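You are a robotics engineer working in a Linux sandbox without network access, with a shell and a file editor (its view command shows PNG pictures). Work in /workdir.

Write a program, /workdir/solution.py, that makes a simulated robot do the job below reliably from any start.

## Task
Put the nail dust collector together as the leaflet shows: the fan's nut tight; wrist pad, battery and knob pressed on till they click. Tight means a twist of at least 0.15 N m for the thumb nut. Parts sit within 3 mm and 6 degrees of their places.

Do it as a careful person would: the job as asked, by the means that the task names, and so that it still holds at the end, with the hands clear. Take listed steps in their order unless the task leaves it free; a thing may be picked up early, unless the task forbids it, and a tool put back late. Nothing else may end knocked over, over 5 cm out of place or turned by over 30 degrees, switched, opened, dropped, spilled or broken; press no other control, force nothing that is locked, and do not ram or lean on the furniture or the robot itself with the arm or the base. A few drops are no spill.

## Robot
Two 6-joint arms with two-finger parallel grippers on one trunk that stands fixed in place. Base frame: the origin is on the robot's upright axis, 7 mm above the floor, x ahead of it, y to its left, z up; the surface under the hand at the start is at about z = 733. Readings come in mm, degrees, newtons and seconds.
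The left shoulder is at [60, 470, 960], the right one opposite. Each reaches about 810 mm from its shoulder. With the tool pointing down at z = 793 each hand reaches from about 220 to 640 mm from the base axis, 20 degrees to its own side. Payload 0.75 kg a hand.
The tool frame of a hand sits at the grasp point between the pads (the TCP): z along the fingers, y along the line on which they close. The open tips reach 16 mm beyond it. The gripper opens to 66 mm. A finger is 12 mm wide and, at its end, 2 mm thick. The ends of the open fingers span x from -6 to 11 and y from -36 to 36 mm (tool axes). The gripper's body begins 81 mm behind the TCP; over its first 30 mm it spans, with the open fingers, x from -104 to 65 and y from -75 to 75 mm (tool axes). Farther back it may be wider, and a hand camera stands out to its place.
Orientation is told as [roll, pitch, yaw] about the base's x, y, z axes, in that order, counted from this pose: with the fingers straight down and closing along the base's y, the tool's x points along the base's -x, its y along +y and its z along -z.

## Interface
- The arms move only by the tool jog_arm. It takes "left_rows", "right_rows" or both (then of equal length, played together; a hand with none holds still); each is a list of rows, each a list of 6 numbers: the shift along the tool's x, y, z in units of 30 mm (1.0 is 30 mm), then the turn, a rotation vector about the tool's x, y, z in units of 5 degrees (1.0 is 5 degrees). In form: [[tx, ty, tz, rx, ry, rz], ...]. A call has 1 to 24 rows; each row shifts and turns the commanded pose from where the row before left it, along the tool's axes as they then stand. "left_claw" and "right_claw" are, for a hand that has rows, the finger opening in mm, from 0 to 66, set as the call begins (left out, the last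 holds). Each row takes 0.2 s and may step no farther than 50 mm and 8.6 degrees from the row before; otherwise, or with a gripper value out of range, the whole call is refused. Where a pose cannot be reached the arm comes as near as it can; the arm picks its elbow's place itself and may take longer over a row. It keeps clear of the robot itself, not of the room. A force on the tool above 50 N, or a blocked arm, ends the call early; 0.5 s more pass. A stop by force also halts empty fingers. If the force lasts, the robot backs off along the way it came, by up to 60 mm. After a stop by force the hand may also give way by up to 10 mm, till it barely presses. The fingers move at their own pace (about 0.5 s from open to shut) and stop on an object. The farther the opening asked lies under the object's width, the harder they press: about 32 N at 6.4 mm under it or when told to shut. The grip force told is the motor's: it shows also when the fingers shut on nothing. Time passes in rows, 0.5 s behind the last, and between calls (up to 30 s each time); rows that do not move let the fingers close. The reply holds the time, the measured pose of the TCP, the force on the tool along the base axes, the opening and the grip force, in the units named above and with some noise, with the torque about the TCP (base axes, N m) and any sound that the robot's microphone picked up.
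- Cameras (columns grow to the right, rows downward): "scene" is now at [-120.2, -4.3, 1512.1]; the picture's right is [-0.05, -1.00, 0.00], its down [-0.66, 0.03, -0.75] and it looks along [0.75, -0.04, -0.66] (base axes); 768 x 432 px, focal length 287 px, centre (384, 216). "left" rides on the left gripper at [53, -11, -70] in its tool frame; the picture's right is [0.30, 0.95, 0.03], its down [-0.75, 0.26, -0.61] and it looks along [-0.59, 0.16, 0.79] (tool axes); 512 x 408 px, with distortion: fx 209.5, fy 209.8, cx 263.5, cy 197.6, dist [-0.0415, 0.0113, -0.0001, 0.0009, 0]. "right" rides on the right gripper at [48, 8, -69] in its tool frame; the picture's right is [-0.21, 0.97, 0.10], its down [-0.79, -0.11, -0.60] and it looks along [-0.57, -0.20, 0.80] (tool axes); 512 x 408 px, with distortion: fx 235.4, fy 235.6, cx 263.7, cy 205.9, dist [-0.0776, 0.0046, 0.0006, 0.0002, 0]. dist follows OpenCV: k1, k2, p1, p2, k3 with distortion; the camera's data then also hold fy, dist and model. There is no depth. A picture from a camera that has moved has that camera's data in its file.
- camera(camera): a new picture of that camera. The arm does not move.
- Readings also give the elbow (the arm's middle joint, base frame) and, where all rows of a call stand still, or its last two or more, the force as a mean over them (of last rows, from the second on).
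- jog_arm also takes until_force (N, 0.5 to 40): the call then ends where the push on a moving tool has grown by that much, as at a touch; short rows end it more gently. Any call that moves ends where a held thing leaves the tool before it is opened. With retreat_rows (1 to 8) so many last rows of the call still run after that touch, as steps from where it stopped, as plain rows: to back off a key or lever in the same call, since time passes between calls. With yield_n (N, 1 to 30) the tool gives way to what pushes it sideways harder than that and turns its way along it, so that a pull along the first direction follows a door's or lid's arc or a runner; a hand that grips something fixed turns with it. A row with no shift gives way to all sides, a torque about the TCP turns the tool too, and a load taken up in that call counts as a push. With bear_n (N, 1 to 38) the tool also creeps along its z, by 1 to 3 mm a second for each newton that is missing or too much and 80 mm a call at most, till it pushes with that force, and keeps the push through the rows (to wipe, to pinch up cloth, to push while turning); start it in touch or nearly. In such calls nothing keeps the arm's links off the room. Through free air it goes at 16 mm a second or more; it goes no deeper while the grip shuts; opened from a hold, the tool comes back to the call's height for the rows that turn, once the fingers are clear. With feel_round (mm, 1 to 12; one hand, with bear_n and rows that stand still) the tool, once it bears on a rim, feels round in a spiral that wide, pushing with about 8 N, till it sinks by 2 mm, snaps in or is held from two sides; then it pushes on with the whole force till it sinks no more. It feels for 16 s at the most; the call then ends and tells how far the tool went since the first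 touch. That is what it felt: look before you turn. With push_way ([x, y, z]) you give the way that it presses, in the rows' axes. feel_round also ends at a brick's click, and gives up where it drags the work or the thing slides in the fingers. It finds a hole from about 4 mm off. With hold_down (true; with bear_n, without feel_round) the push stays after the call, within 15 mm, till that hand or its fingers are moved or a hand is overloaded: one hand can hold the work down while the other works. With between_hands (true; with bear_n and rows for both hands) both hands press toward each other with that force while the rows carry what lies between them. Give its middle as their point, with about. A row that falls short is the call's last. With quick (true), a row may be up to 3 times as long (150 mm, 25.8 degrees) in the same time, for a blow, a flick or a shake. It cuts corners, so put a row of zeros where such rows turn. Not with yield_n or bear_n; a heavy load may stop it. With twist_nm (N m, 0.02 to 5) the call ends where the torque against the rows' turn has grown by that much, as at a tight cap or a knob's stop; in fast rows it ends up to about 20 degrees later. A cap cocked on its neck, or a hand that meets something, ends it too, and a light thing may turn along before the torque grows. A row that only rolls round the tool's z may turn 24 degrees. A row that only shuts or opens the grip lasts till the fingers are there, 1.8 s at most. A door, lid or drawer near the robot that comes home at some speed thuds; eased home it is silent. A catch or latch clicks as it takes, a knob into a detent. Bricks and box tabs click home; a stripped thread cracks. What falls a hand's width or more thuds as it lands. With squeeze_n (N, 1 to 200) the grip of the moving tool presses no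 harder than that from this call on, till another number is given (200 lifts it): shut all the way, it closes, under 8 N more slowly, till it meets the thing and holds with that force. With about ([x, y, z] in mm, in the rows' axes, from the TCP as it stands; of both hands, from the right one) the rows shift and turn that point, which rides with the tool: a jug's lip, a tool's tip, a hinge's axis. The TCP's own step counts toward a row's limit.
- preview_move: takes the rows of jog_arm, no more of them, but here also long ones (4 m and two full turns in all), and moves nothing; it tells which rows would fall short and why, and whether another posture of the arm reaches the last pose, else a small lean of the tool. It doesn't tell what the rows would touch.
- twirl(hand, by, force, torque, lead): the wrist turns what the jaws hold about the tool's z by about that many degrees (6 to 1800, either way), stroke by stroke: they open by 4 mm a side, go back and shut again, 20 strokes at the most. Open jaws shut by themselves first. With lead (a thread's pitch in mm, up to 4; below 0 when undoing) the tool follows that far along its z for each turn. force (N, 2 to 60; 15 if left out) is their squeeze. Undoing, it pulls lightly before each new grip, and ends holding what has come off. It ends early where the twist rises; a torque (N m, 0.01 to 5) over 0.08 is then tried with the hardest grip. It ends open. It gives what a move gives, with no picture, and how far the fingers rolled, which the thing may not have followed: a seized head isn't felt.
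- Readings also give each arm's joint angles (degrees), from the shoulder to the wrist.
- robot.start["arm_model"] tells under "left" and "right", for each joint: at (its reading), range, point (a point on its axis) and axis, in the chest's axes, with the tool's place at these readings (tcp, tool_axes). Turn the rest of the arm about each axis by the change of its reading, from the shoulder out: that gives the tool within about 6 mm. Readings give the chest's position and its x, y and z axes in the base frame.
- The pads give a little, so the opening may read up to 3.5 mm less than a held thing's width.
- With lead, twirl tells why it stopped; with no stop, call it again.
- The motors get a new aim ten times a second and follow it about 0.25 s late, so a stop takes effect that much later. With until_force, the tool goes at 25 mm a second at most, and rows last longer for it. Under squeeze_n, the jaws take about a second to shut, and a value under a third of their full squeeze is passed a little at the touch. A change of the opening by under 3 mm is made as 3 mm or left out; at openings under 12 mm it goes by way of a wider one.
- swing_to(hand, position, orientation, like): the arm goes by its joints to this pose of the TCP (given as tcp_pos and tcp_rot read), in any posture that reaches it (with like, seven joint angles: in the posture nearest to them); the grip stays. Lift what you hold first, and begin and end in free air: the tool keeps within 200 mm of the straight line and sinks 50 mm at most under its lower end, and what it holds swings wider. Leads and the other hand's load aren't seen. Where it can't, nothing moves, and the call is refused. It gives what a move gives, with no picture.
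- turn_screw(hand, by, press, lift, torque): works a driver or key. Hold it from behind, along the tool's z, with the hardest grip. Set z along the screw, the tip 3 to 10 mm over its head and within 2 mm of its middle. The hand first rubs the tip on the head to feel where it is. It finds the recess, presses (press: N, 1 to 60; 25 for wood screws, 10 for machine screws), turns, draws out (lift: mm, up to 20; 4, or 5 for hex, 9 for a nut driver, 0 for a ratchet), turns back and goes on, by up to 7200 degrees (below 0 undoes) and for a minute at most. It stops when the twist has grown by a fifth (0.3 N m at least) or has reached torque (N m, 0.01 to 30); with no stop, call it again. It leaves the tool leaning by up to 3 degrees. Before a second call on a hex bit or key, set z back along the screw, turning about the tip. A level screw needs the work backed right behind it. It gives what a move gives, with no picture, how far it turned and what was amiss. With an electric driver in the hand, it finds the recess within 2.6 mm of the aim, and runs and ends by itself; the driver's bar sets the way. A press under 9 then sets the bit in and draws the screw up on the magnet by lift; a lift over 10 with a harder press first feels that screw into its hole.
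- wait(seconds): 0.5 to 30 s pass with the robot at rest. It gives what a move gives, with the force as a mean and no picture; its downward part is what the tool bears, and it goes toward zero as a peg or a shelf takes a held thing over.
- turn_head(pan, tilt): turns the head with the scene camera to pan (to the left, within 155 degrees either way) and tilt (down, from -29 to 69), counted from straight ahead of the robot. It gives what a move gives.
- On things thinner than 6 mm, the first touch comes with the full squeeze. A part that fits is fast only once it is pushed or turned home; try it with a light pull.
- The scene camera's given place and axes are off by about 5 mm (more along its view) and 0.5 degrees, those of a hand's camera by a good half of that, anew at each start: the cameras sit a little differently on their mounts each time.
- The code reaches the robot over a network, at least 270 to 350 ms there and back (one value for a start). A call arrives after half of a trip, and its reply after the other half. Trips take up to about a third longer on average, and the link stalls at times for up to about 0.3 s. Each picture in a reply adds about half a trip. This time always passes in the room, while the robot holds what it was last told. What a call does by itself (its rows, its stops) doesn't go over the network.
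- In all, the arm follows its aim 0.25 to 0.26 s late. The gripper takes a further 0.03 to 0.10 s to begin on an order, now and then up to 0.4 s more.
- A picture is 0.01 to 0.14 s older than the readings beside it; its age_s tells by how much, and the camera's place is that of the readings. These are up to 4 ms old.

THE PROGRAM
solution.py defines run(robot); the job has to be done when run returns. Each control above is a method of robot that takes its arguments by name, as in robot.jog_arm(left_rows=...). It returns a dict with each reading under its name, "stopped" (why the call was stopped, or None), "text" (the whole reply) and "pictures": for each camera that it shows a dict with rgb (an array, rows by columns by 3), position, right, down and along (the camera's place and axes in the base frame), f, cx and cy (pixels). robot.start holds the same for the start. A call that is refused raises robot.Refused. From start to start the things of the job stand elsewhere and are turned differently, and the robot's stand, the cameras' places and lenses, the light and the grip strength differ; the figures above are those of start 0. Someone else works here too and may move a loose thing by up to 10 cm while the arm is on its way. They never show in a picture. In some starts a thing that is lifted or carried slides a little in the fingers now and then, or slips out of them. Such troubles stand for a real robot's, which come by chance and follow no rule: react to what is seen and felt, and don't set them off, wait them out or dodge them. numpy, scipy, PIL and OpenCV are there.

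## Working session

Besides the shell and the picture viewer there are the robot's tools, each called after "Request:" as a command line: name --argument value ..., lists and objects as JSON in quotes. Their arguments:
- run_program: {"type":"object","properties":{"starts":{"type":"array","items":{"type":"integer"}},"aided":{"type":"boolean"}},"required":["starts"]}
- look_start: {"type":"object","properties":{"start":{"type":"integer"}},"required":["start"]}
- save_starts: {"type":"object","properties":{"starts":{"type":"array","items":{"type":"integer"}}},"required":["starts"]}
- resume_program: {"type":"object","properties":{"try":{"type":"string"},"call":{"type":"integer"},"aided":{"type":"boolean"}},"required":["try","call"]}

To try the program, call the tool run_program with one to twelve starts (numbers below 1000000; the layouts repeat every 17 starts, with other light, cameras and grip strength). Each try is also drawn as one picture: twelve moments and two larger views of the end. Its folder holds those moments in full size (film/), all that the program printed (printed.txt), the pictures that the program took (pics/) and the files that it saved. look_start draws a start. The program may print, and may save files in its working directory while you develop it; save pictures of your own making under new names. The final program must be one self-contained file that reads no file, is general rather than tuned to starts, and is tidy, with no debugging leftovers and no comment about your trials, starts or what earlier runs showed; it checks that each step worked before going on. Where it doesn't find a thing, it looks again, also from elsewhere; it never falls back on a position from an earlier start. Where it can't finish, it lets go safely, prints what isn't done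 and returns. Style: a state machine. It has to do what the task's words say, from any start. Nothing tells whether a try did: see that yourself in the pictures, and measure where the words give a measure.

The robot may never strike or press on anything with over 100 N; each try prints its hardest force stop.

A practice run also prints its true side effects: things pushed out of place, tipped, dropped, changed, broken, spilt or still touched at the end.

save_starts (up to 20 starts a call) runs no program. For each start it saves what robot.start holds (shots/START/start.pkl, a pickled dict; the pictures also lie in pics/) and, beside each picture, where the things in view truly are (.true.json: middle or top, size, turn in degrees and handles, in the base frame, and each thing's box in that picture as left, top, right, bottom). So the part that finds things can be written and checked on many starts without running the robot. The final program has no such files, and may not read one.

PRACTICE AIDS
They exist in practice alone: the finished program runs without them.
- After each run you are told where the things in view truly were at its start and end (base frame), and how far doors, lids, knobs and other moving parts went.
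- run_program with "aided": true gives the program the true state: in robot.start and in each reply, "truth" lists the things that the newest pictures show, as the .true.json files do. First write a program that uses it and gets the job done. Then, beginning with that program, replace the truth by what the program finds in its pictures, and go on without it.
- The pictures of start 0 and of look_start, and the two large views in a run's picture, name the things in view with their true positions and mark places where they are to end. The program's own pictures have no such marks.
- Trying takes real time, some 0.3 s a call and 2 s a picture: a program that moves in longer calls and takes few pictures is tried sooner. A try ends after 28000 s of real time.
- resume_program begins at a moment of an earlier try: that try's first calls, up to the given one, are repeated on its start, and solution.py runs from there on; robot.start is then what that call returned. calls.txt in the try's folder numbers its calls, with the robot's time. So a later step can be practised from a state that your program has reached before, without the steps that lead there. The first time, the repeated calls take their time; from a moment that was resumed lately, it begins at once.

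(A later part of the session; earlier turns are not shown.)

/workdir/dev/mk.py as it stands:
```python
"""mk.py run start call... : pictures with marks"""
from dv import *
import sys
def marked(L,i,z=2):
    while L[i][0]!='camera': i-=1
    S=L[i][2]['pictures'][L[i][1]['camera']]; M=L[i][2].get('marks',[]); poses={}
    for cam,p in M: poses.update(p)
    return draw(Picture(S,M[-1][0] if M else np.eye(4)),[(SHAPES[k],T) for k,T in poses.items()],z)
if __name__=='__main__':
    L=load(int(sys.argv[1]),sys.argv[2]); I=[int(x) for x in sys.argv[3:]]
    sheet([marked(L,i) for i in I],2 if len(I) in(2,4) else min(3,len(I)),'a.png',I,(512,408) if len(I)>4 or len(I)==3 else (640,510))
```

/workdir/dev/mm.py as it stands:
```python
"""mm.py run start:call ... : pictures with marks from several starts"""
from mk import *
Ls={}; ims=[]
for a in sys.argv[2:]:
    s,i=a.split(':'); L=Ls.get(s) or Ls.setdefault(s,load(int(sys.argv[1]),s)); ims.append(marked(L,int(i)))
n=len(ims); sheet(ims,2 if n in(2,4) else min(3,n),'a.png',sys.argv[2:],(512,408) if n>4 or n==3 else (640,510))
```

View /workdir/pics/a.png

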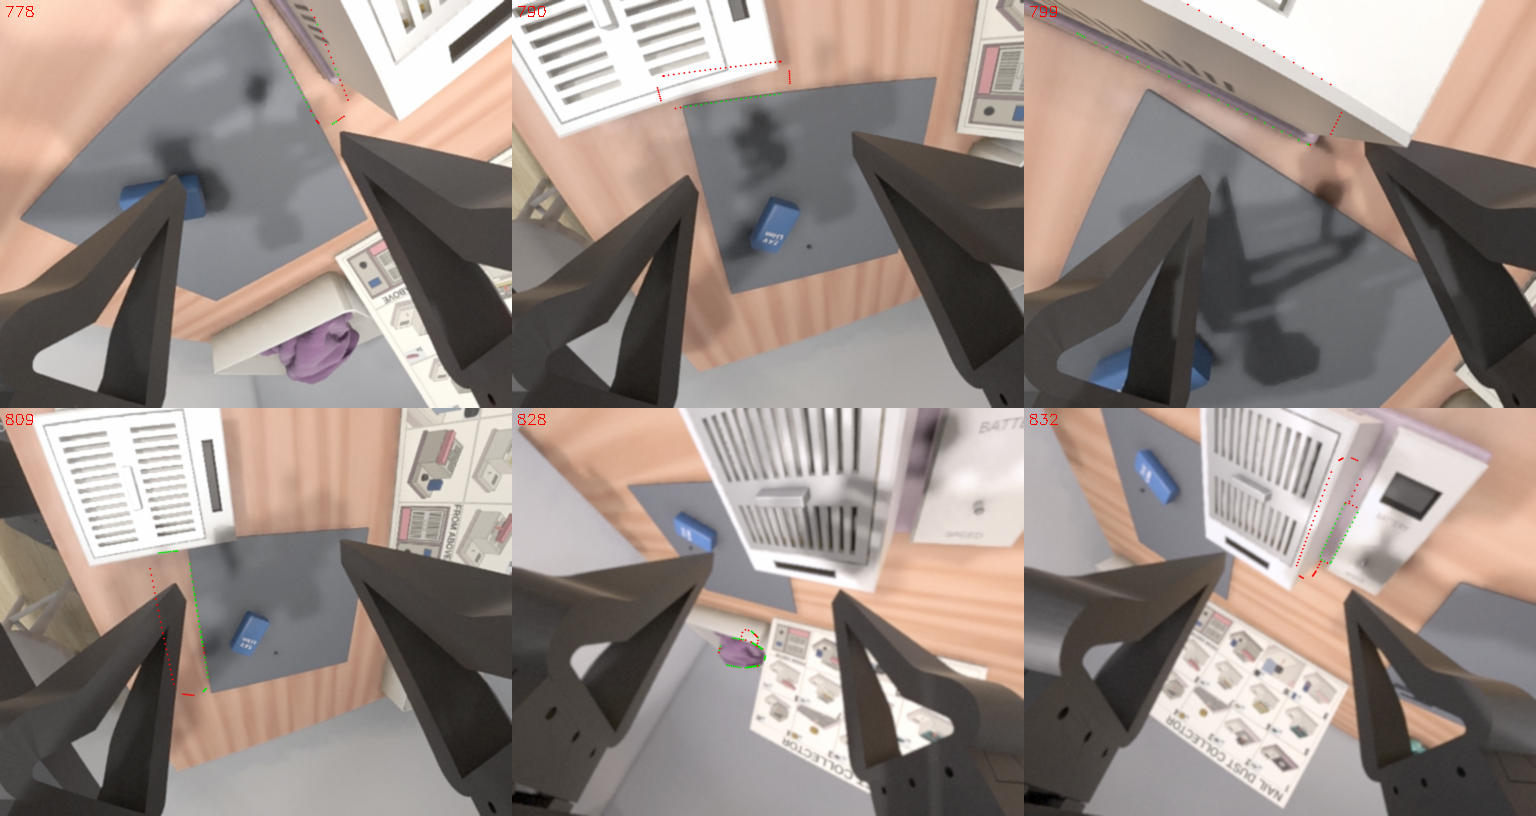

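```bash
cd /workdir/dev && W=190 ./n.sh 47 120 2>/dev/null | grep -n -E "== (insert|press|check) (teal|yellow|grille)|^[0-9]+ +(check|in|sunk|entered|leant|push) " | sed -n 1,200p | awk -F: '{print $2 $3}' | awk '$1>200 && $1<420' ; cat ../src/f_arm.py
```

```text
253 check 0.91 74 [0 0.1 -0.1 0 0 0 ] (T([-38.8, 11.3, 48.2]), -162.0, 0)
285 leant [-56 -66 0] [1.2 0.7 -0.5 0.2 1.2 -0.2] [-0.2 2. -1.4]
286 entered [-0.1 -0.1 5.3 3.1 -1.9 -0.2] [-2.2 3. 2.8] (T([-40.3, -3.2, 62.3]), 0.0, 4)
288 sunk [-0.5 0 -0.3 0 -0.2 -0.1] (T([-39.6, -1.4, 57.3]), 0.0, 1)
289 in [-0.7 -0.1 -0.3 -0.1 -0.1 -0.1] (T([-39.6, -1.4, 57.3]), 0.0, 1)
293 check 0.91 329 [0 -0.6 -1.8 -0.1 0 0.3] (T([-38.3, -0.8, 56.3]), 0.0, 0)
315 == insert teal filter right
344 == insert teal filter left
352 leant [52 52 0] [0.7 1.3 -1.6 -0.2 -1.9 -0.4] [-3.7 5. 0 ]
353 entered [2.6 1.5 30 -2.6 -0.1 -0.1] [0.9 1. 0.8] (T([-35. , 9.8, 98.5]), -180.0, 4)
367 == check teal filter left
369 check 0.70 280 [-1.3 -0.5 3.2 -0.6 3.6 -0.2] (T([-37.8, 11. , 71.3]), -180.0, 5)
371 check 0.81 244 [-0.6 -0.4 3.8 -0.7 4.4 0.1] (T([-37.8, 11. , 71.3]), -180.0, 5)
371 == press teal filter left
377 push 6 [0.2 -1.6 9.8] [0.1 0.1 -0.1] False
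378 push 11 [0 -0.1 14.8] [0.2 0.1 -0.1] False
379 push 16 [3.4 -4.4 19.6] [0.3 0.1 -0.2] False
380 push 21 [6. -8.3 21.4] [0.1 0.3 -1.8] False
381 push 21 [2.7 -4.4 20.2] [0 0.3 -2. ] False
382 push 21 [3.5 -4.4 20 ] [0 0.3 -2. ] False
387 == check teal filter left
389 check 0.84 244 [0.3 0 1.6 0.3 -2.5 -0.1] (T([-39.1, 10.4, 69.3]), -180.0, 3)
411 == insert yellow filter right


# ---------------------------------------------------------------- moving an arm

class Setback(Exception):
    """A step that did not work out, and from which the job can go on another way."""


class Arm:
    """Drives one arm by its joints.

    The joints stick and rest off their aim. Coming in along the same short run-up makes that offset (lag)
    repeat, so that it can be measured and aimed off; and a joint that is left alone stays where it is."""
    RUN_UP = np.array([0.8, -4.2, -1.5, -1.3, 1.3, 1.3])
    SCATTER = np.array([0.1, 0.15, 0.2, 0.1, 0.13, 0.13])  # by how much a joint misses after its run-up
    SLIP = np.array([-0.06, 0.17, 0.12, 0, 0, 0])  # how far a joint gives when it is first shaken by the others
    SINKING = np.array([0.0, 0.25, 0.55, 0.1, -0.25, -0.1])  # where the joints rest from their aim after a small move down
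    STIFFNESS = np.array([4.5, 4.5, 5.0, 2.0, 2.0, 2.0])  # N m per degree

    def __init__(self, robot, side, calibration):
        self.robot, self.side, self.calibration = robot, side, calibration
        self.home = backward(side, shift(300, 450 * np.sign(SHOULDERS[side][1]), 1050) @ turn(y=180))
        self.lags = np.array([self.trail(self.home, -self.RUN_UP)] * 2)
        self.clicked, self.other = False, None
        self.first_shot = robot.start['pictures'][side]
        self.read(robot.start)
        self.lose_aim()

    def read(self, reply):
        self.joints = backward(self.side, read_pose(reply[self.side + '_tcp_pos'], reply[self.side + '_tcp_rot']))
        self.opening = max(0.0, reply[self.side + '_grip_width'])
        self.force = np.array(reply[self.side + '_wrist_force'])
        self.clicked |= any(sound in reply['text'].partition('heard')[2] for sound in ('click', 'snap'))

    def lose_aim(self):
        """After a move that ended by itself, the pose that the motors aim at is only roughly known."""
        self.aim, self.aim_known = self.joints, False

    @property
    def tool(self):
        return self.calibration.tool(self.side, self.joints)

    def solve(self, tools):
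        return self.calibration.joints(self.side, tools)

    def shot(self):
        return self.robot.camera(camera=self.side)['pictures'][self.side]

    def look(self):
        return self.calibration.picture(self.side, self.joints, self.shot(), self.opening)

    def edges_in_view(self, joints, opening, shape, pose, screens):
        """How many edge points of the shape the hand camera would see."""
        picture = self.calibration.picture(self.side, joints, self.first_shot, opening)
        return picture.shows(picture.pixels(shape.seen_from(pose, picture.eye, screens)[0])).sum()

    def swing(self, joints):
        pose, sign = forward(self.side, joints), -np.sign(SHOULDERS[self.side][1])
        self.read(self.robot.swing_to(hand=self.side, position=pose[:3, 3].tolist(), orientation=np.array(pose_angles(pose)).tolist(),
                                      like=np.insert(joints * (sign, 1, 1, sign, 1, sign), 2, 0).tolist()))
        self.aim, self.aim_known = joints, True
        if np.abs(self.joints - joints).max() > 6:
            self.lose_aim()
            raise Setback('the arm did not get there')

    def jog(self, rows, **options):
        reply = self.robot.jog_arm(**{self.side + '_rows': rows}, **options)
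        self.read(reply)
        if reply['stopped']:
            self.other.lose_aim()  # a stop resets the aims of both arms
        return reply

    def follow(self, waypoints, pace=30.0, opening=None, pause=1):
        """Moves the aim through these joint angles by at most `pace` mm a row."""
        poses = [forward(self.side, self.aim)]
        for start, end in zip([self.aim] + waypoints, waypoints):
            for count in itertools.count(1):
                leg = [forward(self.side, joints) for joints in np.linspace(start, end, count + 1)]
                steps = np.array([between(*pair) for pair in zip(leg, leg[1:])])
                if length(steps[:, :3]).max() <= pace and length(steps[:, 3:]).max() <= 8.4:
                    break
            poses += leg[1:]
        rows = [(between(*pair) / (30, 30, 30, 5, 5, 5)).tolist() for pair in zip(poses, poses[1:])] + [[0.0] * 6] * pause
        claw = {} if opening is None else {self.side + '_claw': float(np.clip(opening, 0, 66))}
        for first in range(0, len(rows), 24):
            reply = self.jog(rows[first:first + 24], **claw)
            if reply['stopped'] or 'out of reach' in reply['text']:
                self.lose_aim()
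                raise Setback(reply['stopped'] or 'out of reach')
        self.aim = ([self.aim] + waypoints)[-1]

    def grip(self, opening):
        self.follow([], opening=opening, pause=5)

    def slide(self, vector, pace=8.0):
        """Moves the tool along a straight line."""
        shares = np.linspace(0, 1, math.ceil(length(vector) / 20) + 1)[1:]
        self.glide([self.solve(shift(*np.multiply(vector, share)) @ self.tool) for share in shares], pace)

    def trail(self, joints, heading):
        """About how far the joints rest from their aim after a move in these directions."""
        reach = length((forward(self.side, joints)[:3, 3] - SHOULDERS[self.side])[:2])
        return np.where(np.less(heading, 0), (0.15, reach / 205, 1.0, 0.15, 0.3, 0.15), (-0.15, 0.3, -0.1, -0.25, -0.25, -0.15))

    def glide(self, waypoints, pace=8.0, opening=None):
        """Takes the joints themselves through the waypoints, with the aim running ahead of them."""
        aims, at = [], self.joints
        offset = np.clip(at - self.aim, self.trail(at, 1), self.trail(at, -1))
        for goal in np.clip(waypoints, JOINT_RANGE[0] - 2, JOINT_RANGE[1] + 2):
            before, offset = offset, np.where(np.abs(goal - at) > 0.15, self.trail(goal, goal - at), offset)
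            aims += [at - offset] * int(np.abs(offset - before).max() > 0.35) + [goal - offset]
            at = goal
        self.follow(aims, pace, opening)

    def motion(self, point):
        """For each joint, how a degree of it shifts a point that rides with the tool, and turns the tool."""
        local = inverse(self.tool) @ shift(*point)
        return np.array([between(shift(*point), self.calibration.tool(self.side, self.joints + step) @ local)
                         for step in np.eye(6) * 0.1]) * 10

    def settle(self, goal, point, tolerance):
        """Corrects the joints that promise most, again and again, till the tool is at the goal.

        tolerance: how far the point may be off sideways and in height, and the tool in tilt and in yaw."""
        scale, local = np.array(tolerance)[[0, 0, 1, 2, 2, 3]], inverse(goal) @ shift(*point)
        sets = np.array([(1,) * 6, *list(itertools.product((0, 1), (0,), *[(0, 1)] * 4))[1:]])
        last, all_moved = np.inf, True
        for attempt in range(12):
            miss = between(shift(*point), self.tool @ local) / scale
            if length(miss) < 1 + attempt / 7:
                break
            held_off = all_moved and length(miss[:3] * scale[:3]) > 7
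            if length(self.force) > 30 or held_off and (attempt > 5 or length(self.force) > 17):
                raise Setback('something is in the way')
            slopes, options = (self.motion((self.tool @ local)[:3, 3]) / scale).T, []
            for moved in sets if all_moved or length(miss) < max(3, 0.6 * last) else sets[:1]:
                slip = self.SLIP * (1 - moved) * (1 if all_moved else 0.3)
                change = -np.linalg.pinv(slopes * moved) @ (miss + slopes @ slip)
                scatter = np.square(slopes * (moved * self.SCATTER + slip)).sum() / 2
                options.append((length(miss + slopes @ (change + slip)) ** 2 + scatter, moved, change))
            _, moved, change = min(options, key=lambda option: option[0])
            lag, last, all_moved = self.lags[moved[1]], length(miss), moved.all()
            aim = np.where(moved, self.joints + change - lag, self.aim)
            self.follow([aim + self.RUN_UP * moved * share for share in ((1, 1, 0.6, 0.25, 0) if all_moved else (1, 1, -0.15, 0))])
            lag[:] = np.clip(lag + np.clip(self.joints - aim - lag, -0.5, 0.5) * moved * 0.4, -1.4, 1.4)
            note('  moved', ''.join(map(str, moved)), between(shift(*point), self.tool @ local))  #DEV
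        note('settled', attempt, miss * scale)  #DEV

    def creep(self, vector, point):
        """Shifts a point that rides with the tool a little way down or aside, by the shoulder and the wrist alone."""
        change = np.linalg.pinv(self.motion(point)[:, [0, 1, 2, 5]].T * (0, 1, 0, 1, 1, 1)) @ (*vector, 0)
        self.follow([self.joints + change + np.clip(change, -0.2, 0.2) * (0, 0, 0, 1, 1, 1) - self.SINKING], 5)

    def descend(self, goal, point, tolerance, height, overshoot):
        """Settles that high over the goal, on the arc along which the shoulder then takes the point there."""
        local = place(inverse(goal), point)
        self.glide([self.solve(shift(z=height + 14) @ goal)], 5)
        way = self.motion(place(self.tool, local))[1, :3]
        way /= way[2]
        self.settle(shift(*way * height) @ goal, point + way * height, tolerance)
        self.creep(way * (point[2] - overshoot - place(self.tool, local)[2]), place(self.tool, local))

    def feel_round(self):
        reply = self.jog([[0.0] * 6] * 4, bear_n=5, feel_round=4, push_way=(-self.tool[2, :3]).tolist())
        note('feel', self.force, reply['text'].split('head pan')[1][20:].replace('\n', ' | ')[:150])  #DEV
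        self.relax()

    def relax(self):
        self.swing(self.joints - (self.trail(self.joints, 1) + self.trail(self.joints, -1)) / 2)

    def roll(self, angle, step=24.0, **options):
        """Turns the last joint alone to that angle; tells whether it got there without a stop."""
        count = math.ceil(abs(angle - self.aim[5]) / step + 0.01)
        reply = self.jog([[0.0] * 5 + [float(angle - self.aim[5]) / count / 5]] * count, **options)
        note('roll', angle, options, self.joints[5], np.array(reply[self.side + '_moment']) * 100, self.opening, reply['text'].split('head pan')[1][20:].replace('\n', ' | ')[:150]) if options else None  #DEV
        self.aim = np.r_[self.aim[:5], angle]
        if reply['stopped']:
            self.relax()
        return not reply['stopped']

    def strain(self, force, point, aside=(0, 0)):
        """Aims so that the tool, moved aside from where it is, pushes straight down with that force at a point in its own frame."""
        motion = self.motion(place(self.tool, point))[:, 2]
        slack = self.trail(self.joints, -motion) * (np.abs(motion) > 0.7)
        self.follow([self.solve(shift(*aside) @ self.tool) - slack - np.degrees(motion * force) / 1000 / self.STIFFNESS], 3)

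    def push(self, point, most, depth=np.inf):
        """Pushes down ever harder and against any drift, till there is a click or the point has sunk that deep or slides off."""
        first, tip = self.tool, (0, 0, TIP)
        for force in [*range(6, most + 1, 5)] + [most] * 2 * (most > 0):
            sunk, drift = (place(first, point) - place(self.tool, point))[2], (place(self.tool, tip) - place(first, tip))[:2]
            if self.clicked or sunk > depth or length(drift) > 6:
                break
            self.strain(force, point, -2 * drift)
            note('  push', force, self.force, place(self.tool, tip) - place(first, tip), self.clicked)  #DEV
        self.relax()
```

```bash
cd /workdir/dev && cat s.sh n.sh; W=170 ./n.sh 47 120 344 470 | grep -v -E "moved|settled|near|track|host|scene|follow|recognise|miss" | head -70; echo; W=170 ./n.sh 47 128 230 420 | grep -E "== (insert|press)|check |push| in |sunk|entered" | head -70
```

```text
#!/bin/bash
W=${W:-170} ./n.sh "$@" | grep -vE "^[0-9]+ (moved [01]|settled|follow|miss|\{|roll|== (prepare|pick|lift|choose|insert))"
#!/bin/bash
# n.sh run start from to [pattern]
awk -v a=${3:-0} -v b=${4:-99999} '$1+0>=a && $1+0<=b' /workdir/runs/$(printf %03d $1)_start$2/notes.txt | grep -E "${5:-.}" | sed -E 's/\[ +/[/g; s/ +/ /g; s/array//g; s/np.float64//g; s/\. /. /g' | sed -E "s/; the commanded.*//; s/'TRUE', /T/; s/-0\. /0 /g; s/0\. /0 /g" | cut -c1-${W:-190}
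344 hold kept 0.93 0.93 132 [0 0 0.1 0 0.1 0 ] w 6.50
344 == insert teal filter left
347 hold (0, 0) 0.51 0.75 143 [-6.5 0.1 -6. 0.3 -0.5 -0.1] w 6.50
352 leant [52 52 0] [0.7 1.3 -1.6 -0.2 -1.9 -0.4] [-3.7 5. 0 ]
353 entered [2.6 1.5 30 -2.6 -0.1 -0.1] [0.9 1. 0.8] (T([-35. , 9.8, 98.5]), -180.0, 4)
354 SETBACK stopped in row 6 (left hand): the held thing left the tool
354 == recover teal filter left
356 == choose teal filter left
358 == find teal filter left
367 reconsider 0.77 0.78
367 == check teal filter left
369 check 0.70 280 [-1.3 -0.5 3.2 -0.6 3.6 -0.2] (T([-37.8, 11. , 71.3]), -180.0, 5)
371 check 0.81 244 [-0.6 -0.4 3.8 -0.7 4.4 0.1] (T([-37.8, 11. , 71.3]), -180.0, 5)
371 == fasten teal filter left
371 == press teal filter left
377 push 6 [0.2 -1.6 9.8] [0.1 0.1 -0.1] False
378 push 11 [0 -0.1 14.8] [0.2 0.1 -0.1] False
379 push 16 [3.4 -4.4 19.6] [0.3 0.1 -0.2] False
380 push 21 [6. -8.3 21.4] [0.1 0.3 -1.8] False
381 push 21 [2.7 -4.4 20.2] [0 0.3 -2. ] False
382 push 21 [3.5 -4.4 20 ] [0 0.3 -2. ] False
384 == choose teal filter left
387 == check teal filter left
389 check 0.84 244 [0.3 0 1.6 0.3 -2.5 -0.1] (T([-39.1, 10.4, 69.3]), -180.0, 3)
389 == calibrate_overview teal filter left
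391 == choose teal filter left
392 == find yellow filter left
397 reconsider 0.82 False
397 == prepare yellow filter right
397 plan 1.72 right tilt 10.02 skew (0, 0) at [5.1 0 24.4]
397 == pick yellow filter right
406 == lift yellow filter right
408 hold kept 0.73 0.73 157 [0.2 -0.1 0.5 0 0 0.1] w 6.50
408 {'name': 'yellow pleated filter', 'centre': [404.0, -398.0, 798.0], 'size': [104.0, 104.0, 15.0], 'yaw': -147.0, 'tilt': 0, 'foot_top_z': [791.0, 806.0]}
408 == carry yellow filter right
408 == align yellow filter right
410 view [50.6 0.7 56.9] 0.19
411 hold kept 0.73 0.73 157 [0 0 0 0 0 0.] w 6.50
411 == insert yellow filter right
414 hold kept 0.79 0.79 157 [0.1 0 -0.1 0.1 0 0 ] w 6.50
421 leant [52 -52 0] [-0.7 1.5 0.4 -0.9 -0.4 -0.2] [-1. -0.9 2.2]
422 entered [1.4 -1.2 14.5 0.6 1.3 0.1] [-1.4 -1.4 -0.2] (T([-36.9, 10.6, 97.5]), -180.0, 1)
423 sink [0.2 1. 13.5 0.1 0.1 0.2] [-6. -8.8 3.1] (T([-38.4, 12.3, 96.5]), -180.0, 1)
424 hold kept 0.80 0.80 157 [-0.1 -0.1 -0.1 0 0 0.1] w 6.50
424 sunk [0.1 1.1 13.4 0.2 0.1 0.3] (T([-38.4, 12.3, 96.5]), -180.0, 1)
425 sink [-0.3 1.2 12. 0.5 0.2 0.3] [0.1 -1.3 12.8] (T([-39.3, 12.6, 95.5]), -180.0, 1)
426 hold kept 0.75 0.75 160 [-0.6 0.1 -0.1 0 0.1 0 ] w 6.50
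427 push 6 [1.5 2.5 12.1] [-0.1 -0.1 0 ] False
428 push 11 [4. 5.9 16.8] [-0.1 -0.1 -0.1] False
429 push 16 [4.6 6.3 20.5] [-0.3 -0.4 -1.9] False
430 push 21 [1.1 1.2 21.6] [-0.3 -0.5 -2.3] False
431 push 21 [-1.5 -1.6 22. ] [-0.3 -0.5 -2.3] False
432 push 21 [-1.8 -3.5 21.6] [-0.3 -0.5 -2.3] False
433 in [-0.3 0.6 9.8 0.7 0.5 0.1] (T([-38.4, 12.3, 93.4]), -180.0, 1)
435 == check yellow filter right
437 check 0.87 278 [0.4 0.3 10 0.1 0.5 -0.2] (T([-38.4, 12.3, 93.4]), -180.0, 1)
439 check 0.90 278 [0.4 0 9.7 0 0 -0.2] (T([-38.4, 12.3, 93.4]), -180.0, 1)
439 == fasten yellow filter right
439 == press yellow filter right
446 push 6 [3.7 -5.4 15.4] [0.2 0.1 -0.1] False
447 push 11 [0.6 -1.1 14.6] [0.2 0.1 -0.1] False
448 push 16 [3.7 -4.7 23. ] [0.3 0.1 -0.1] False
449 push 21 [2.7 -5.2 22.2] [0.4 0.5 -1.4] False
450 push 21 [3.9 -5.8 22.8] [0.4 0.5 -1.4] False
451 push 21 [3.9 -4.9 23.4] [0.4 0.5 -1.5] False
453 == choose yellow filter left
456 == check yellow filter left
458 check 0.77 232 [0.5 -0.9 7.3 0 0 -0.1] (T([-38.4, 12.3, 91.4]), -180.0, 1)
460 check 0.68 268 [-0.5 1.4 8.7 0 0 0.5] (T([-38.4, 12.3, 91.4]), -180.0, 1)
460 == fasten yellow filter left

232 == insert teal filter right
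240 entered [-1.6 -0.4 29.4 -2.4 -0.8 0.2] [3.9 5.4 2.2] (T([-35.9, 12.2, 98.1]), -180.0, 2)
242 sunk [-0.8 -0.2 24.1 -0.1 0.1 0.1] (T([-37.3, 12.3, 92.1]), -180.0, 0)
247 push 6 [4.3 7. 10.3] [0.3 -0.3 -1.8] False
248 push 11 [2.2 4.5 11.7] [0.4 -0.4 -1.9] False
249 push 16 [5.2 8.5 21.2] [0.5 -0.5 -2. ] False
250 push 21 [6.3 11.8 25.8] [0.8 -0.5 -2.2] False
251 push 21 [4.6 9.8 19.6] [0.6 -0.5 -2.1] False
252 push 21 [5.2 8.9 21. ] [0.6 -0.5 -2.1] False
253 in [-0.9 -0.9 -0.8 -0.7 -0.1 0.2] (T([-36.5, 13. , 67.4]), -180.0, 0)
255 == check teal filter right
257 check 0.87 272 [0.2 0.7 -0.3 0 -0.1 0.1] (T([-36.5, 13. , 67.4]), -180.0, 0)
277 == insert yellow filter right
287 entered [-0.3 -0.2 13.7 2.1 -1.3 0.2] [4.6 10.1 3.9] (T([-36.5, 13. , 97.1]), 0.0, 3)
289 sunk [0.7 -0.2 12.2 1.8 -0.9 0.2] (T([-39.3, 13.3, 96.1]), 0.0, 2)
292 push 6 [2.5 4.8 9.2] [0.1 -0.1 -1.4] False
293 push 11 [-0.2 0.4 13.8] [0 -0.5 -1.6] False
294 push 16 [2.5 3.7 16.7] [0 -1.1 -2. ] False
295 push 21 [5.1 9.5 18.9] [-0.2 -1.6 -2.7] False
296 push 21 [1.1 2.4 20.3] [-0.3 -1.6 -2.7] False
297 push 21 [1.3 2. 19.5] [-0.3 -1.6 -2.8] False
298 in [-0.5 -0.3 9.8 0.2 -0.6 -0.3] (T([-37.9, 13.1, 93.1]), 0.0, 1)
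300 == check yellow filter right
302 check 0.87 234 [-0.1 0.4 10.1 -1.3 0.6 0.1] (T([-37.9, 13.1, 93.1]), 0.0, 1)
304 check 0.78 263 [0.6 0.2 10.6 0 0 -0.3] (T([-37.9, 13.1, 93.1]), 0.0, 1)
304 == press yellow filter right
312 push 6 [-0.7 -0.1 6.5] [-1. 1.1 -1.6] False
313 push 11 [-2.6 3. 13.1] [-1. 1.1 -1.6] False
314 push 16 [-2.3 2.2 17.3] [-1. 1. -1.6] False
315 push 21 [0.9 -0.1 20.6] [-1. 1.1 -1.6] False
316 push 21 [-1.5 1.3 21. ] [-1. 1.1 -1.6] False
317 push 21 [-0.3 3. 20.8] [-1. 1.1 -1.6] False
321 == check yellow filter left
323 check 0.80 247 [0.4 0.3 9.4 0 0 -0.5] (T([-37.9, 13.1, 93.1]), 0.0, 1)
325 check 0.87 270 [0.8 0.4 10.6 0 0 0 ] (T([-37.9, 13.1, 93.1]), 0.0, 1)
325 == press yellow filter left
330 push 6 [0.8 -0.2 12.6] [-0.3 0.1 -1.9] False
331 push 11 [-0.4 0.4 16. ] [-0.3 0.1 -1.9] False
332 push 16 [2.1 -1.8 18.9] [-0.3 0.1 -1.9] False
333 push 21 [1.4 -1.8 21.3] [-0.3 0.1 -1.9] False
334 push 26 [2.6 -2.8 26. ] [-0.3 0.3 -2.6] False
335 push 31 [1.6 -1. 26.7] [-0.5 0.8 -3.8] False
336 push 36 [2.8 -2. 29.4] [-0.8 0.9 -4.3] False
337 push 36 [3.4 -4.9 30.1] [-0.8 0.9 -4.4] False
338 push 36 [5.5 -4.6 29.6] [-0.9 1. -4.5] False
342 == check yellow filter left
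344 check 0.82 251 [-0.4 -0.7 8.5 0 0 -0.9] (T([-37.9, 13.1, 91.1]), -1.0, 2)
346 check 0.77 247 [-1.1 0.8 9.1 0 0 -0.4] (T([-37.9, 13.1, 91.1]), -1.0, 2)
346 == press yellow filter left
351 push 6 [0.6 0.6 9. ] [-1.6 1.7 -3.5] False
352 push 11 [-4.4 5. 17. ] [-1.5 1.6 -3.6] False
353 push 16 [-4.3 4.6 19.4] [-1.5 1.7 -3.5] False
354 push 21 [-3.2 3.8 23.4] [-1.4 1.6 -3.5] False
355 push 26 [-3.9 3.2 26.4] [-1.5 1.6 -3.5] False
356 push 31 [-1.1 1.3 29. ] [-1.5 1.7 -3.6] False
357 push 36 [-0.7 1.1 29.7] [-1.7 1.9 -5.6] False
358 push 36 [-2.6 4. 29.7] [-1.5 2. -8.5] False
359 push 36 [-3. 3.6 31.4] [-1.5 1.9 -8.7] False
363 == check yellow filter left
365 check 0.76 229 [-1. -1.8 3.9 -1. 1.8 -0.9] (T([-38.1, 11.7, 85.2]), -1.0, 3)
367 check 0.75 247 [0.3 0.7 2.5 0.7 -2.5 -0.1] (T([-38.1, 11.7, 85.2]), -1.0, 3)
390 == insert grille right
402 entered [-1.1 -0.3 1.7 0.6 0.1 0.3] [-1.4 -2.1 2.7] (T([-36.5, 13. , 102. ]), -1.0, 1)
404 sunk [1.5 -0.1 2. 0.1 -0.5 0.3] (T([-37.9, 13.1, 102. ]), -1.0, 2)
405 push 6 [-2.1 -2.3 9.8] [-0.1 -0.2 -1.4] False
406 in [1.2 0 0.8 0 -0.3 0.2] (T([-37.9, 13.1, 101. ]), -1.0, 3)
408 == check grille right
410 check 0.92 316 [0.5 -0.4 2. 0 -0.1 0 ] (T([-37.9, 13.1, 101. ]), -1.0, 3)
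```

```bash
cd /workdir/dev && ./s.sh 47 121 225 300 | head -60; echo; ./s.sh 47 124 212 275 | head -70
```

```text
226 track duct 0.81 0.78 170 all 0.83 926 [0.1 0 -0.6 0.2 -0.2 0 ]
230 track duct 0.74 0.75 136 all 0.80 672 [-0.3 -0.5 0.1 -0.7 0.3 0.1]
232 track duct 0.76 0.75 135 all 0.56 438 [-1. -1.3 1.1 -0.9 0.8 -0.3]
236 hold kept 0.77 0.77 103 [-0.1 0.2 0.5 0 0.1 0.5] w 7.50
236 == carry duct left
236 == align duct left
238 view [49. 0.9 74.6] 0.75
239 hold kept 0.60 0.60 104 [-0.1 0 -0.1 0 0 0 ] w 7.50
239 track base hidden 0
239 recognise base 0.00 0 287 [362.6 -111.2 0 0 0 -55.3] moved 0.00 False
239 SETBACK the collector is not where it was
239 == recover duct left
245 == carry duct left
245 == align duct left
247 view [68.8 71.8 43.3] 35.00
248 hold kept 0.68 0.68 104 [0.2 -0.1 -0.5 0 0 -0.2] w 7.50
248 track base hidden 0
248 recognise base 0.00 0 287 [363.2 -112.1 -2.7 0 0 -56.1] moved 1.09 False
248 SETBACK the collector is not where it was
248 == recover duct left
253 == carry duct left
253 == align duct left
255 view [69.3 71.5 140.9] 34.99
256 hold kept 0.65 0.65 102 [0.1 0 -0.5 0.1 0 -0.1] w 7.50
256 track base hidden 0
256 recognise base 0.51 59 336 [334.1 -43.9 0.2 0 0 177.6] moved 73.05 False
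256 SETBACK the collector is not where it was
256 == recover duct left
260 == carry duct left
260 == align duct left
262 view [33.9 36.1 74.3] 35.12
263 hold kept 0.59 0.59 101 [0 0 -0.3 0 0 0 ] w 7.50
263 track base hidden 0
263 recognise base 0.41 89 286 [334.8 -20.7 -0.1 0 0 177.5] moved 94.63 False
263 SETBACK the collector is not where it was
263 == recover duct left
268 == carry duct left
268 == set_down duct left
268 set down [450 135. 5.5 0 0 80 ]
270 hold kept 0.74 0.74 101 [0 0 -0.2 0 0 0 ] w 7.50
279 == find duct left
281 recognise duct 0.69 257 358 [495.2 218.9 85.5 53. 52.2 86.7] moved 55.40 True
283 recognise duct 0.96 344 370 [451.1 134.8 4.7 0 0 79.9] moved 1.30 True
285 reconsider 0.94 False
285 track duct 0.90 0.90 375 all 0.90 720 [0 0.2 -0.2 -0.2 -0.2 0 ]
285 near left board 0.77 158 [-4.1 0.7 -1.5 0 0 0.4]
285 near battery 0.79 248 [-4.5 -1.7 3.7 0 0.3 0 ]
285 plan 1.56 left tilt 10.29 skew (0, 0) at [-56.5 -1.3 69.3]
289 track duct 0.88 0.89 168 all 0.88 888 [-0.1 -0.2 -0.9 -0.2 0.1 -0.1]
295 track duct 0.87 0.87 134 all 0.87 674 [-0.3 0.3 0 0.2 0.2 0 ]
298 hold kept 0.89 0.89 98 [0 0.2 -1.3 0.2 0 -0.2] w 7.50
298 == carry duct left
298 == align duct left
300 view [100.4 -1.7 43. ] 35.06

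216 track duct 0.91 0.91 61 all 0.83 604 [0.1 0.1 0 0 0 -0.1]
219 hold kept 0.77 0.77 25 [0.6 0.1 0.2 0 -0.2 0.1] w 7.30
219 == carry duct left
219 == align duct left
221 view [1.5 99.5 43.2] 35.20
222 hold kept 0.60 0.60 25 [-0.1 -0.1 0 0 -0.1 0 ] w 7.30
222 track base hidden 0
222 recognise base 0.40 40 228 [468.7 -268.8 3.2 0 0 134. ] moved 158.11 False
222 SETBACK the collector is not where it was
222 == recover duct left
226 == carry duct left
226 == align duct left
228 view [-119.9 125.4 137.5] 35.49
229 hold kept 0.61 0.61 28 [0.6 -0.1 0.6 0 0.2 -0.1] w 7.30
229 track base 0.84 0.84 33 all 0.84 33 [0 1.4 0 0 0 0.1]
229 host base 0.84 33 [0 0 0 0 0 -0.]
232 hold kept 0.61 0.74 22 [-9.2 0 11.2 0.2 0.1 -0.4] w 7.30
232 track base hidden 0
232 host base 0.84 33 [0 0 0 0 0 -0.]
236 leant [56 66 0] [1.8 -3.7 7.8 0.1 1. 1.2] [-1.7 3.6 7.2]
237 entered [1.9 -1. 14. -2.6 5.1 1. ] [-0.8 2. 2.7] (T([-33.2, -12.4, 72.1]), 1.0, 7)
238 sink [0.8 -2.6 13.1 -0.6 0.3 0.4] [-3.6 6.3 6.1] (T([-38.2, -15.3, 71. ]), 1.0, 2)
239 hold (0, 0) 0.17 0.97 28 [6.7 0 1.2 -0.3 3.8 0.6] w 7.30
239 sunk [0.2 -10.3 18.9 -4.4 1. 0.6] (T([-38.2, -15.3, 71. ]), 1.0, 2)
239 SETBACK it does not go in
239 == recover duct left
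244 == carry duct left
244 == align duct left
246 view [35.4 35.6 75.2] 0.81
247 hold kept 0.97 0.97 28 [-0.1 0 -0.2 0 -0.1 0 ] w 7.30
247 track base hidden 0
247 recognise base 0.00 0 269 [339. -176.5 0 0 0 15.2] moved 0.00 False
247 SETBACK the collector is not where it was
247 == recover duct left
251 == carry duct left
251 == align duct left
253 view [34.1 36.5 140 ] 0.78
254 hold kept 0.97 0.97 28 [-0.1 0 -0.1 0 -0.1 0 ] w 7.30
254 track base hidden 0
254 recognise base 0.00 0 301 [339. -176.5 0 0 0 15.2] moved 0.00 False
254 SETBACK the collector is not where it was
254 == recover duct left
257 == carry duct left
257 == set_down duct left
257 set down [553.2 -75. 31.7 -10.5 -18.1 59.4]
260 hold kept 0.81 0.81 28 [-0.1 0 -0.1 0 -0.1 0 ] w 7.30
272 == find duct left
275 recognise duct 0.93 323 360 [537.6 -68.5 -0.4 0.3 -0.1 61.3] moved 25.75 True
```

```bash
cd /workdir/dev && python mm.py 47 121:232 121:239 121:256 124:216 124:222 124:229; ./s.sh 47 121 218 232 plan; ./s.sh 47 124 200 340 "plan|SETB"
```

```text
223 plan 2.56 left tilt 0.41 skew (0, 0) at [-56.5 -2. 69.2]
208 plan 5.24 left tilt 49.96 skew (0, 0) at [56.5 -3.7 70 ]
222 SETBACK the collector is not where it was
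239 SETBACK it does not go in
247 SETBACK the collector is not where it was
254 SETBACK the collector is not where it was
277 plan 1.77 right tilt 0.17 skew (0, 0) at [-56.5 -2. 69.2]
316 plan 1.69 right tilt 10.04 skew (0, 0) at [-5.1 0 24.4]
```

View /workdir/pics/a.png

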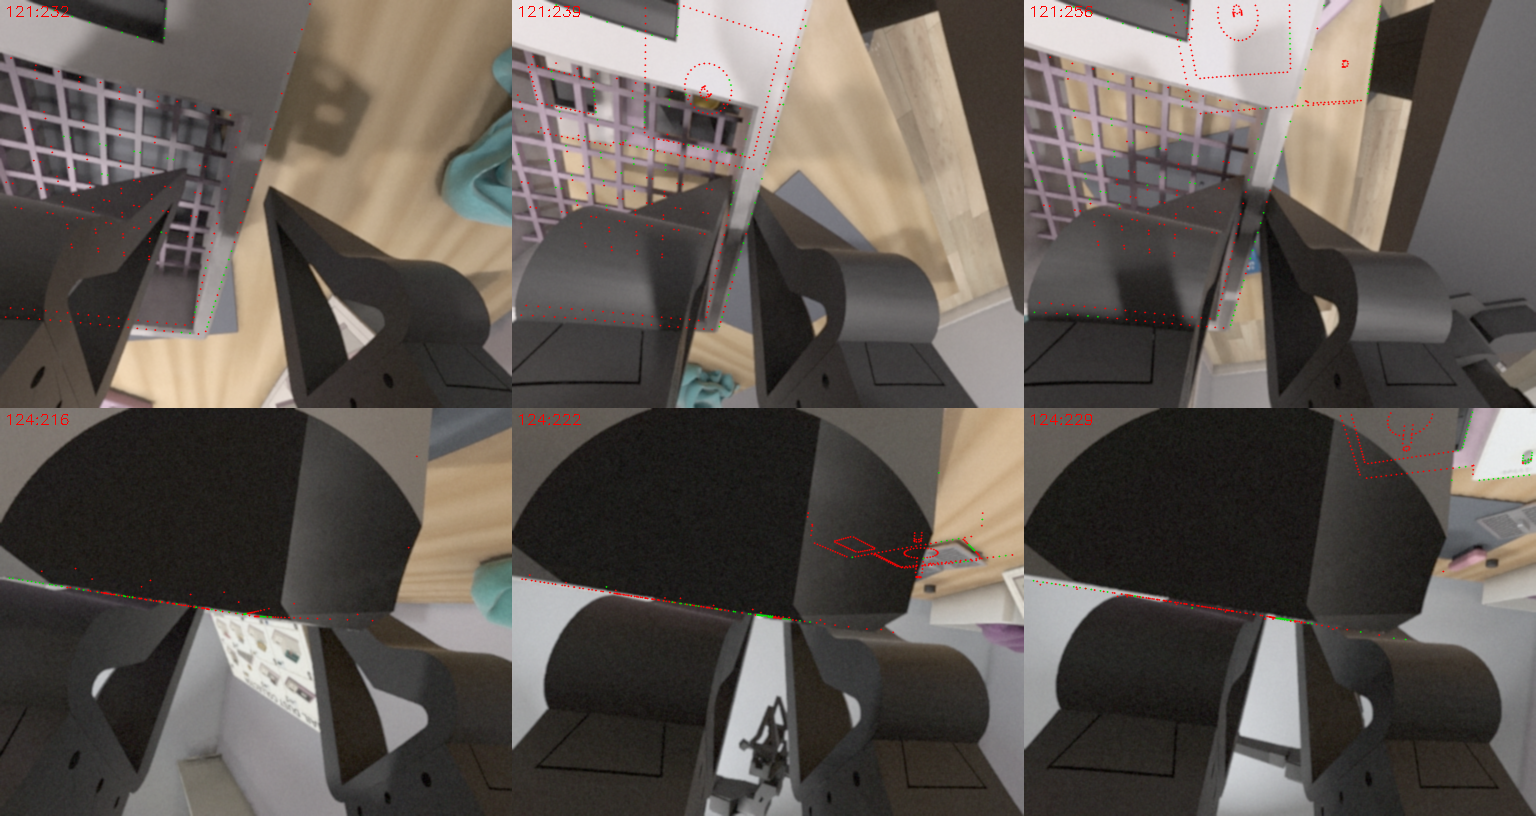

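```bash
cd /workdir/dev && W=220 ./s.sh 47 125 30 330 "base goal|dragged|strained|calibrated|^[0-9]+ \[|== (make_room|drag|shove)" | head -40; ./n.sh 47 125 100 330 roll | cut -c1-150| head -30
```

```text
31 calibrated 744.00 199.38 {'name': 'dust collector base', 'centre': [449.0, -117.0, 770.0], 'size': [200.0, 152.0, 52.0], 'yaw': -86.0, 'tilt': 0, 'foot_top_z': [745.0, 796.0]}
117 [0 0 2.4] (T([-38.3, 12. , 54.1]), -85.0, 0) -83.00
125 [-0.5 -0.6 0.6] (T([-38.3, 11.9, 54.1]), -31.0, 0) -104.00
131 [-0.1 0.5 0.1] (T([-38.3, 11.9, 55.1]), 96.0, 1) 166.00
136 [-0.3 1. 1.1] (T([-38.5, 11.2, 52. ]), 134.0, 0) 165.00
141 [0.6 0.7 0.4] (T([-38.5, 11.2, 52. ]), 170.0, 1) 165.00
146 [-0.1 0.4 0.7] (T([-38.8, 12.2, 52. ]), -155.0, 1) 165.00
153 [0 1.6 2.3] (T([-38.2, 11.2, 48.9]), 32.0, 0) 163.00
159 strained [-2.6 -2.1 10.8] [0.6 -0.1 1.1]
161 [0.6 -1.3 1.6] (T([-39.2, 10.9, 48.9]), -14.0, 0) 163.00
167 [-0.3 0.5 0 ] (T([-38.7, 11.5, 48.9]), 25.0, 1) 162.00
177 [0.5 -1.1 0.4] (T([-39.6, 11.4, 47.8]), 31.0, 0) 149.00
186 strained [-1. -0.1 13.6] [1. 0.2 -1.3]
189 [0.7 -0.4 -1.1] (T([-38.7, 11.9, 47.8]), 20.0, 0) 149.00
116 roll 165 {'twist_nm': 0.1} 9.82 [24. -16. -4.] 23.00 | stopped in row 13 (right hand): the torque grew by the amount asked
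125 roll 165 {'twist_nm': 0.1} 164.26 [12. 1. 2.] 23.80 
131 roll 165 {'twist_nm': 0.1} 164.59 [13. -38. -2.] 23.00 
136 roll 165 {'twist_nm': 0.1} 164.66 [0 -13. -3.] 24.20 
141 roll 165 {'twist_nm': 0.1} 164.51 [-6. -31. -1.] 24.60 
146 roll 165 {'twist_nm': 0.1} 164.38 [-10 -30 3.] 24.60 
152 roll 165 {'twist_nm': 0.1} 15.27 [23. -15. -3.] 23.80 | stopped in row 13 (right hand): the torque grew by the amount asked
160 roll -111.84 {'twist_nm': 0.26} -112.23 [19. -25. 4.] 24.60 
167 roll 165 {'twist_nm': 0.1} 163.87 [-4. -46. 12.] 24.60 
176 roll 165 {'twist_nm': 0.1} -154.86 [8. -8. -15.] 23.00 | stopped in row 3 (right hand): the torque grew by the amount asked
187 roll -113.38 {'twist_nm': 0.26} -146.90 [7. -16. -13.] 23.00 | stopped in row 9 (right hand): the torque grew by the amount asked
```

```bash
cd /workdir/dev && W=200 ./n.sh 47 125 84 137 | grep -v "moved [01]" | cut -c1-170; python mk.py 47 125 108 120 128 134
```

```text
87 track nut 0.76 0.76 75 all 0.74 75 [0.3 1.3 -0.4 0 0 0 ]
87 miss [-1.3 0.3 -26.5 -0.2 -0.2 0 ]
89 settled 1 [1. 0 1. 0.2 0.1 -0.4]
90 track nut 0.77 0.77 78 all 0.74 153 [0 -0.6 0.9 0 0 0 ]
90 miss [-0.6 -1.1 0 0 -0.2 0.4]
91 == lift nut right
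93 hold kept 0.56 0.56 57 [0.2 -0.1 0.1 0 0 0 ] w 25.00
93 {'name': 'thumb nut', 'centre': [288.0, -28.0, 798.0], 'size': [26.0, 26.0, 12.0], 'yaw': 43.0, 'tilt': 0, 'foot_top_z': [792.0, 804.0]}
93 == carry nut right
93 == align nut right
94 view [-34.3 -35.7 152.6] 0.29
95 hold kept 0.67 0.67 57 [0.1 0.1 -0.3 0 0 0 ] w 25.00
95 track base 0.93 0.93 278 all 0.93 278 [0.3 0.1 0 0 0 0.2]
95 host base 0.93 278 [0 0 0 0 0 -0.]
95 == insert nut right
98 hold kept 0.72 0.72 57 [0 -0.1 0.2 0 0 0 ] w 25.00
98 track base 0.91 0.90 169 all 0.93 447 [-0.1 0.2 0 0 0 0 ]
98 host base 0.92 447 [0 0 0 0 0 -0.]
100 settled 1 [-0.3 -0.2 -0.4 0.1 0.2 0 ]
101 down [-0.4 -1.4 10.6 -0.9 0.3 0 ] [-2. -0.5 1.3] (T([-37.8, 11. , 58.2]), 88.0, 1)
102 feel [-5.1 2.4 6.5] 
103 entered [0 0 7.3 -1. 0.5 1.8] [0.8 -0.6 5.1] (T([-38.4, 12.4, 55.1]), 88.0, 0)
104 sink [0 0.2 7.3 0.4 0.1 -0.3] [-0.4 -1.2 2.9] (T([-38.4, 12.4, 55.1]), 86.0, 0)
105 hold kept 0.79 0.79 57 [0 0 0.3 0 0 0 ] w 25.00
105 sunk [0 0.2 7.5 0.3 0.1 -0.3] (T([-39.5, 12.5, 55.1]), 86.0, 0)
106 in [0 0.2 7.5 0.3 0.1 -0.4] (T([-39.5, 12.5, 55.1]), 86.0, 0)
108 == check nut right
110 track base 0.88 0.88 221 all 0.88 221 [0.2 1.6 -0.2 0 0 1.8]
110 host base 0.87 220 [0 0 -0.1 0 0 0 ]
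110 check 0.72 76 [0.2 0.6 6.9 0 0 0 ] (T([-39.5, 12.5, 55.1]), 86.0, 0)
110 == fasten nut right
110 == tighten nut right
112 track base 0.85 0.85 222 all 0.85 222 [0 0.1 0 0 0 -0.1]
112 host base 0.85 222 [0 0 0 0 0 0.]
112 nut at 0.51 [0 -0.1 7.3]
114 settled 2 [-0.4 0.7 -1. 0.5 -0.2 0 ]
116 roll 165 {'twist_nm': 0.1} 9.82 [24. -16. -4.] 23.00 | stopped in row 13 (right hand): the torque grew by the amount asked
117 [0 0 2.4] (T([-38.3, 12. , 54.1]), -85.0, 0) -83.00
120 track base 0.85 0.86 162 all 0.85 162 [1.3 -2.1 0.1 0 0 0.4]
120 host base 0.84 161 [0 0 0 0 0 -0.]
120 nut at 0.84 [0.1 -0.3 6.8]
123 settled 3 [-0.3 0.2 -0.2 -0.3 0.4 0.2]
125 roll 165 {'twist_nm': 0.1} 164.26 [12. 1. 2.] 23.80 
125 [-0.5 -0.6 0.6] (T([-38.3, 11.9, 54.1]), -31.0, 0) -104.00
128 track base 0.04 0.07 164 all 0.07 162 [5. 1.1 0 0 0 0.8]
128 host base 0.78 163 [0 0 -0.1 0 0 0 ]
128 nut at 0.65 [0.1 -0.1 5.9]
129 settled 1 [-0.4 0.3 -0.9 0.1 0.7 -0.1]
131 roll 165 {'twist_nm': 0.1} 164.59 [13. -38. -2.] 23.00 
131 [-0.1 0.5 0.1] (T([-38.3, 11.9, 55.1]), 96.0, 1) 166.00
134 track base 0.39 0.39 164 all 0.39 164 [0.1 -0.3 -0.1 0 0 0 ]
134 recognise base 0.78 198 293 [418.8 -56.5 -0.2 -0.1 0 165.7] moved 56.93 False
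134 host base 0.78 197 [0 0 -0.1 0 0 0 ]
134 nut at 0.69 [0.1 0.1 5.4]
134 settled 0 [-0.4 -0.6 -0.3 0 0.8 -1.5]
136 roll 165 {'twist_nm': 0.1} 164.66 [0 -13. -3.] 24.20 
136 [-0.3 1. 1.1] (T([-38.5, 11.2, 52. ]), 134.0, 0) 165.00
```

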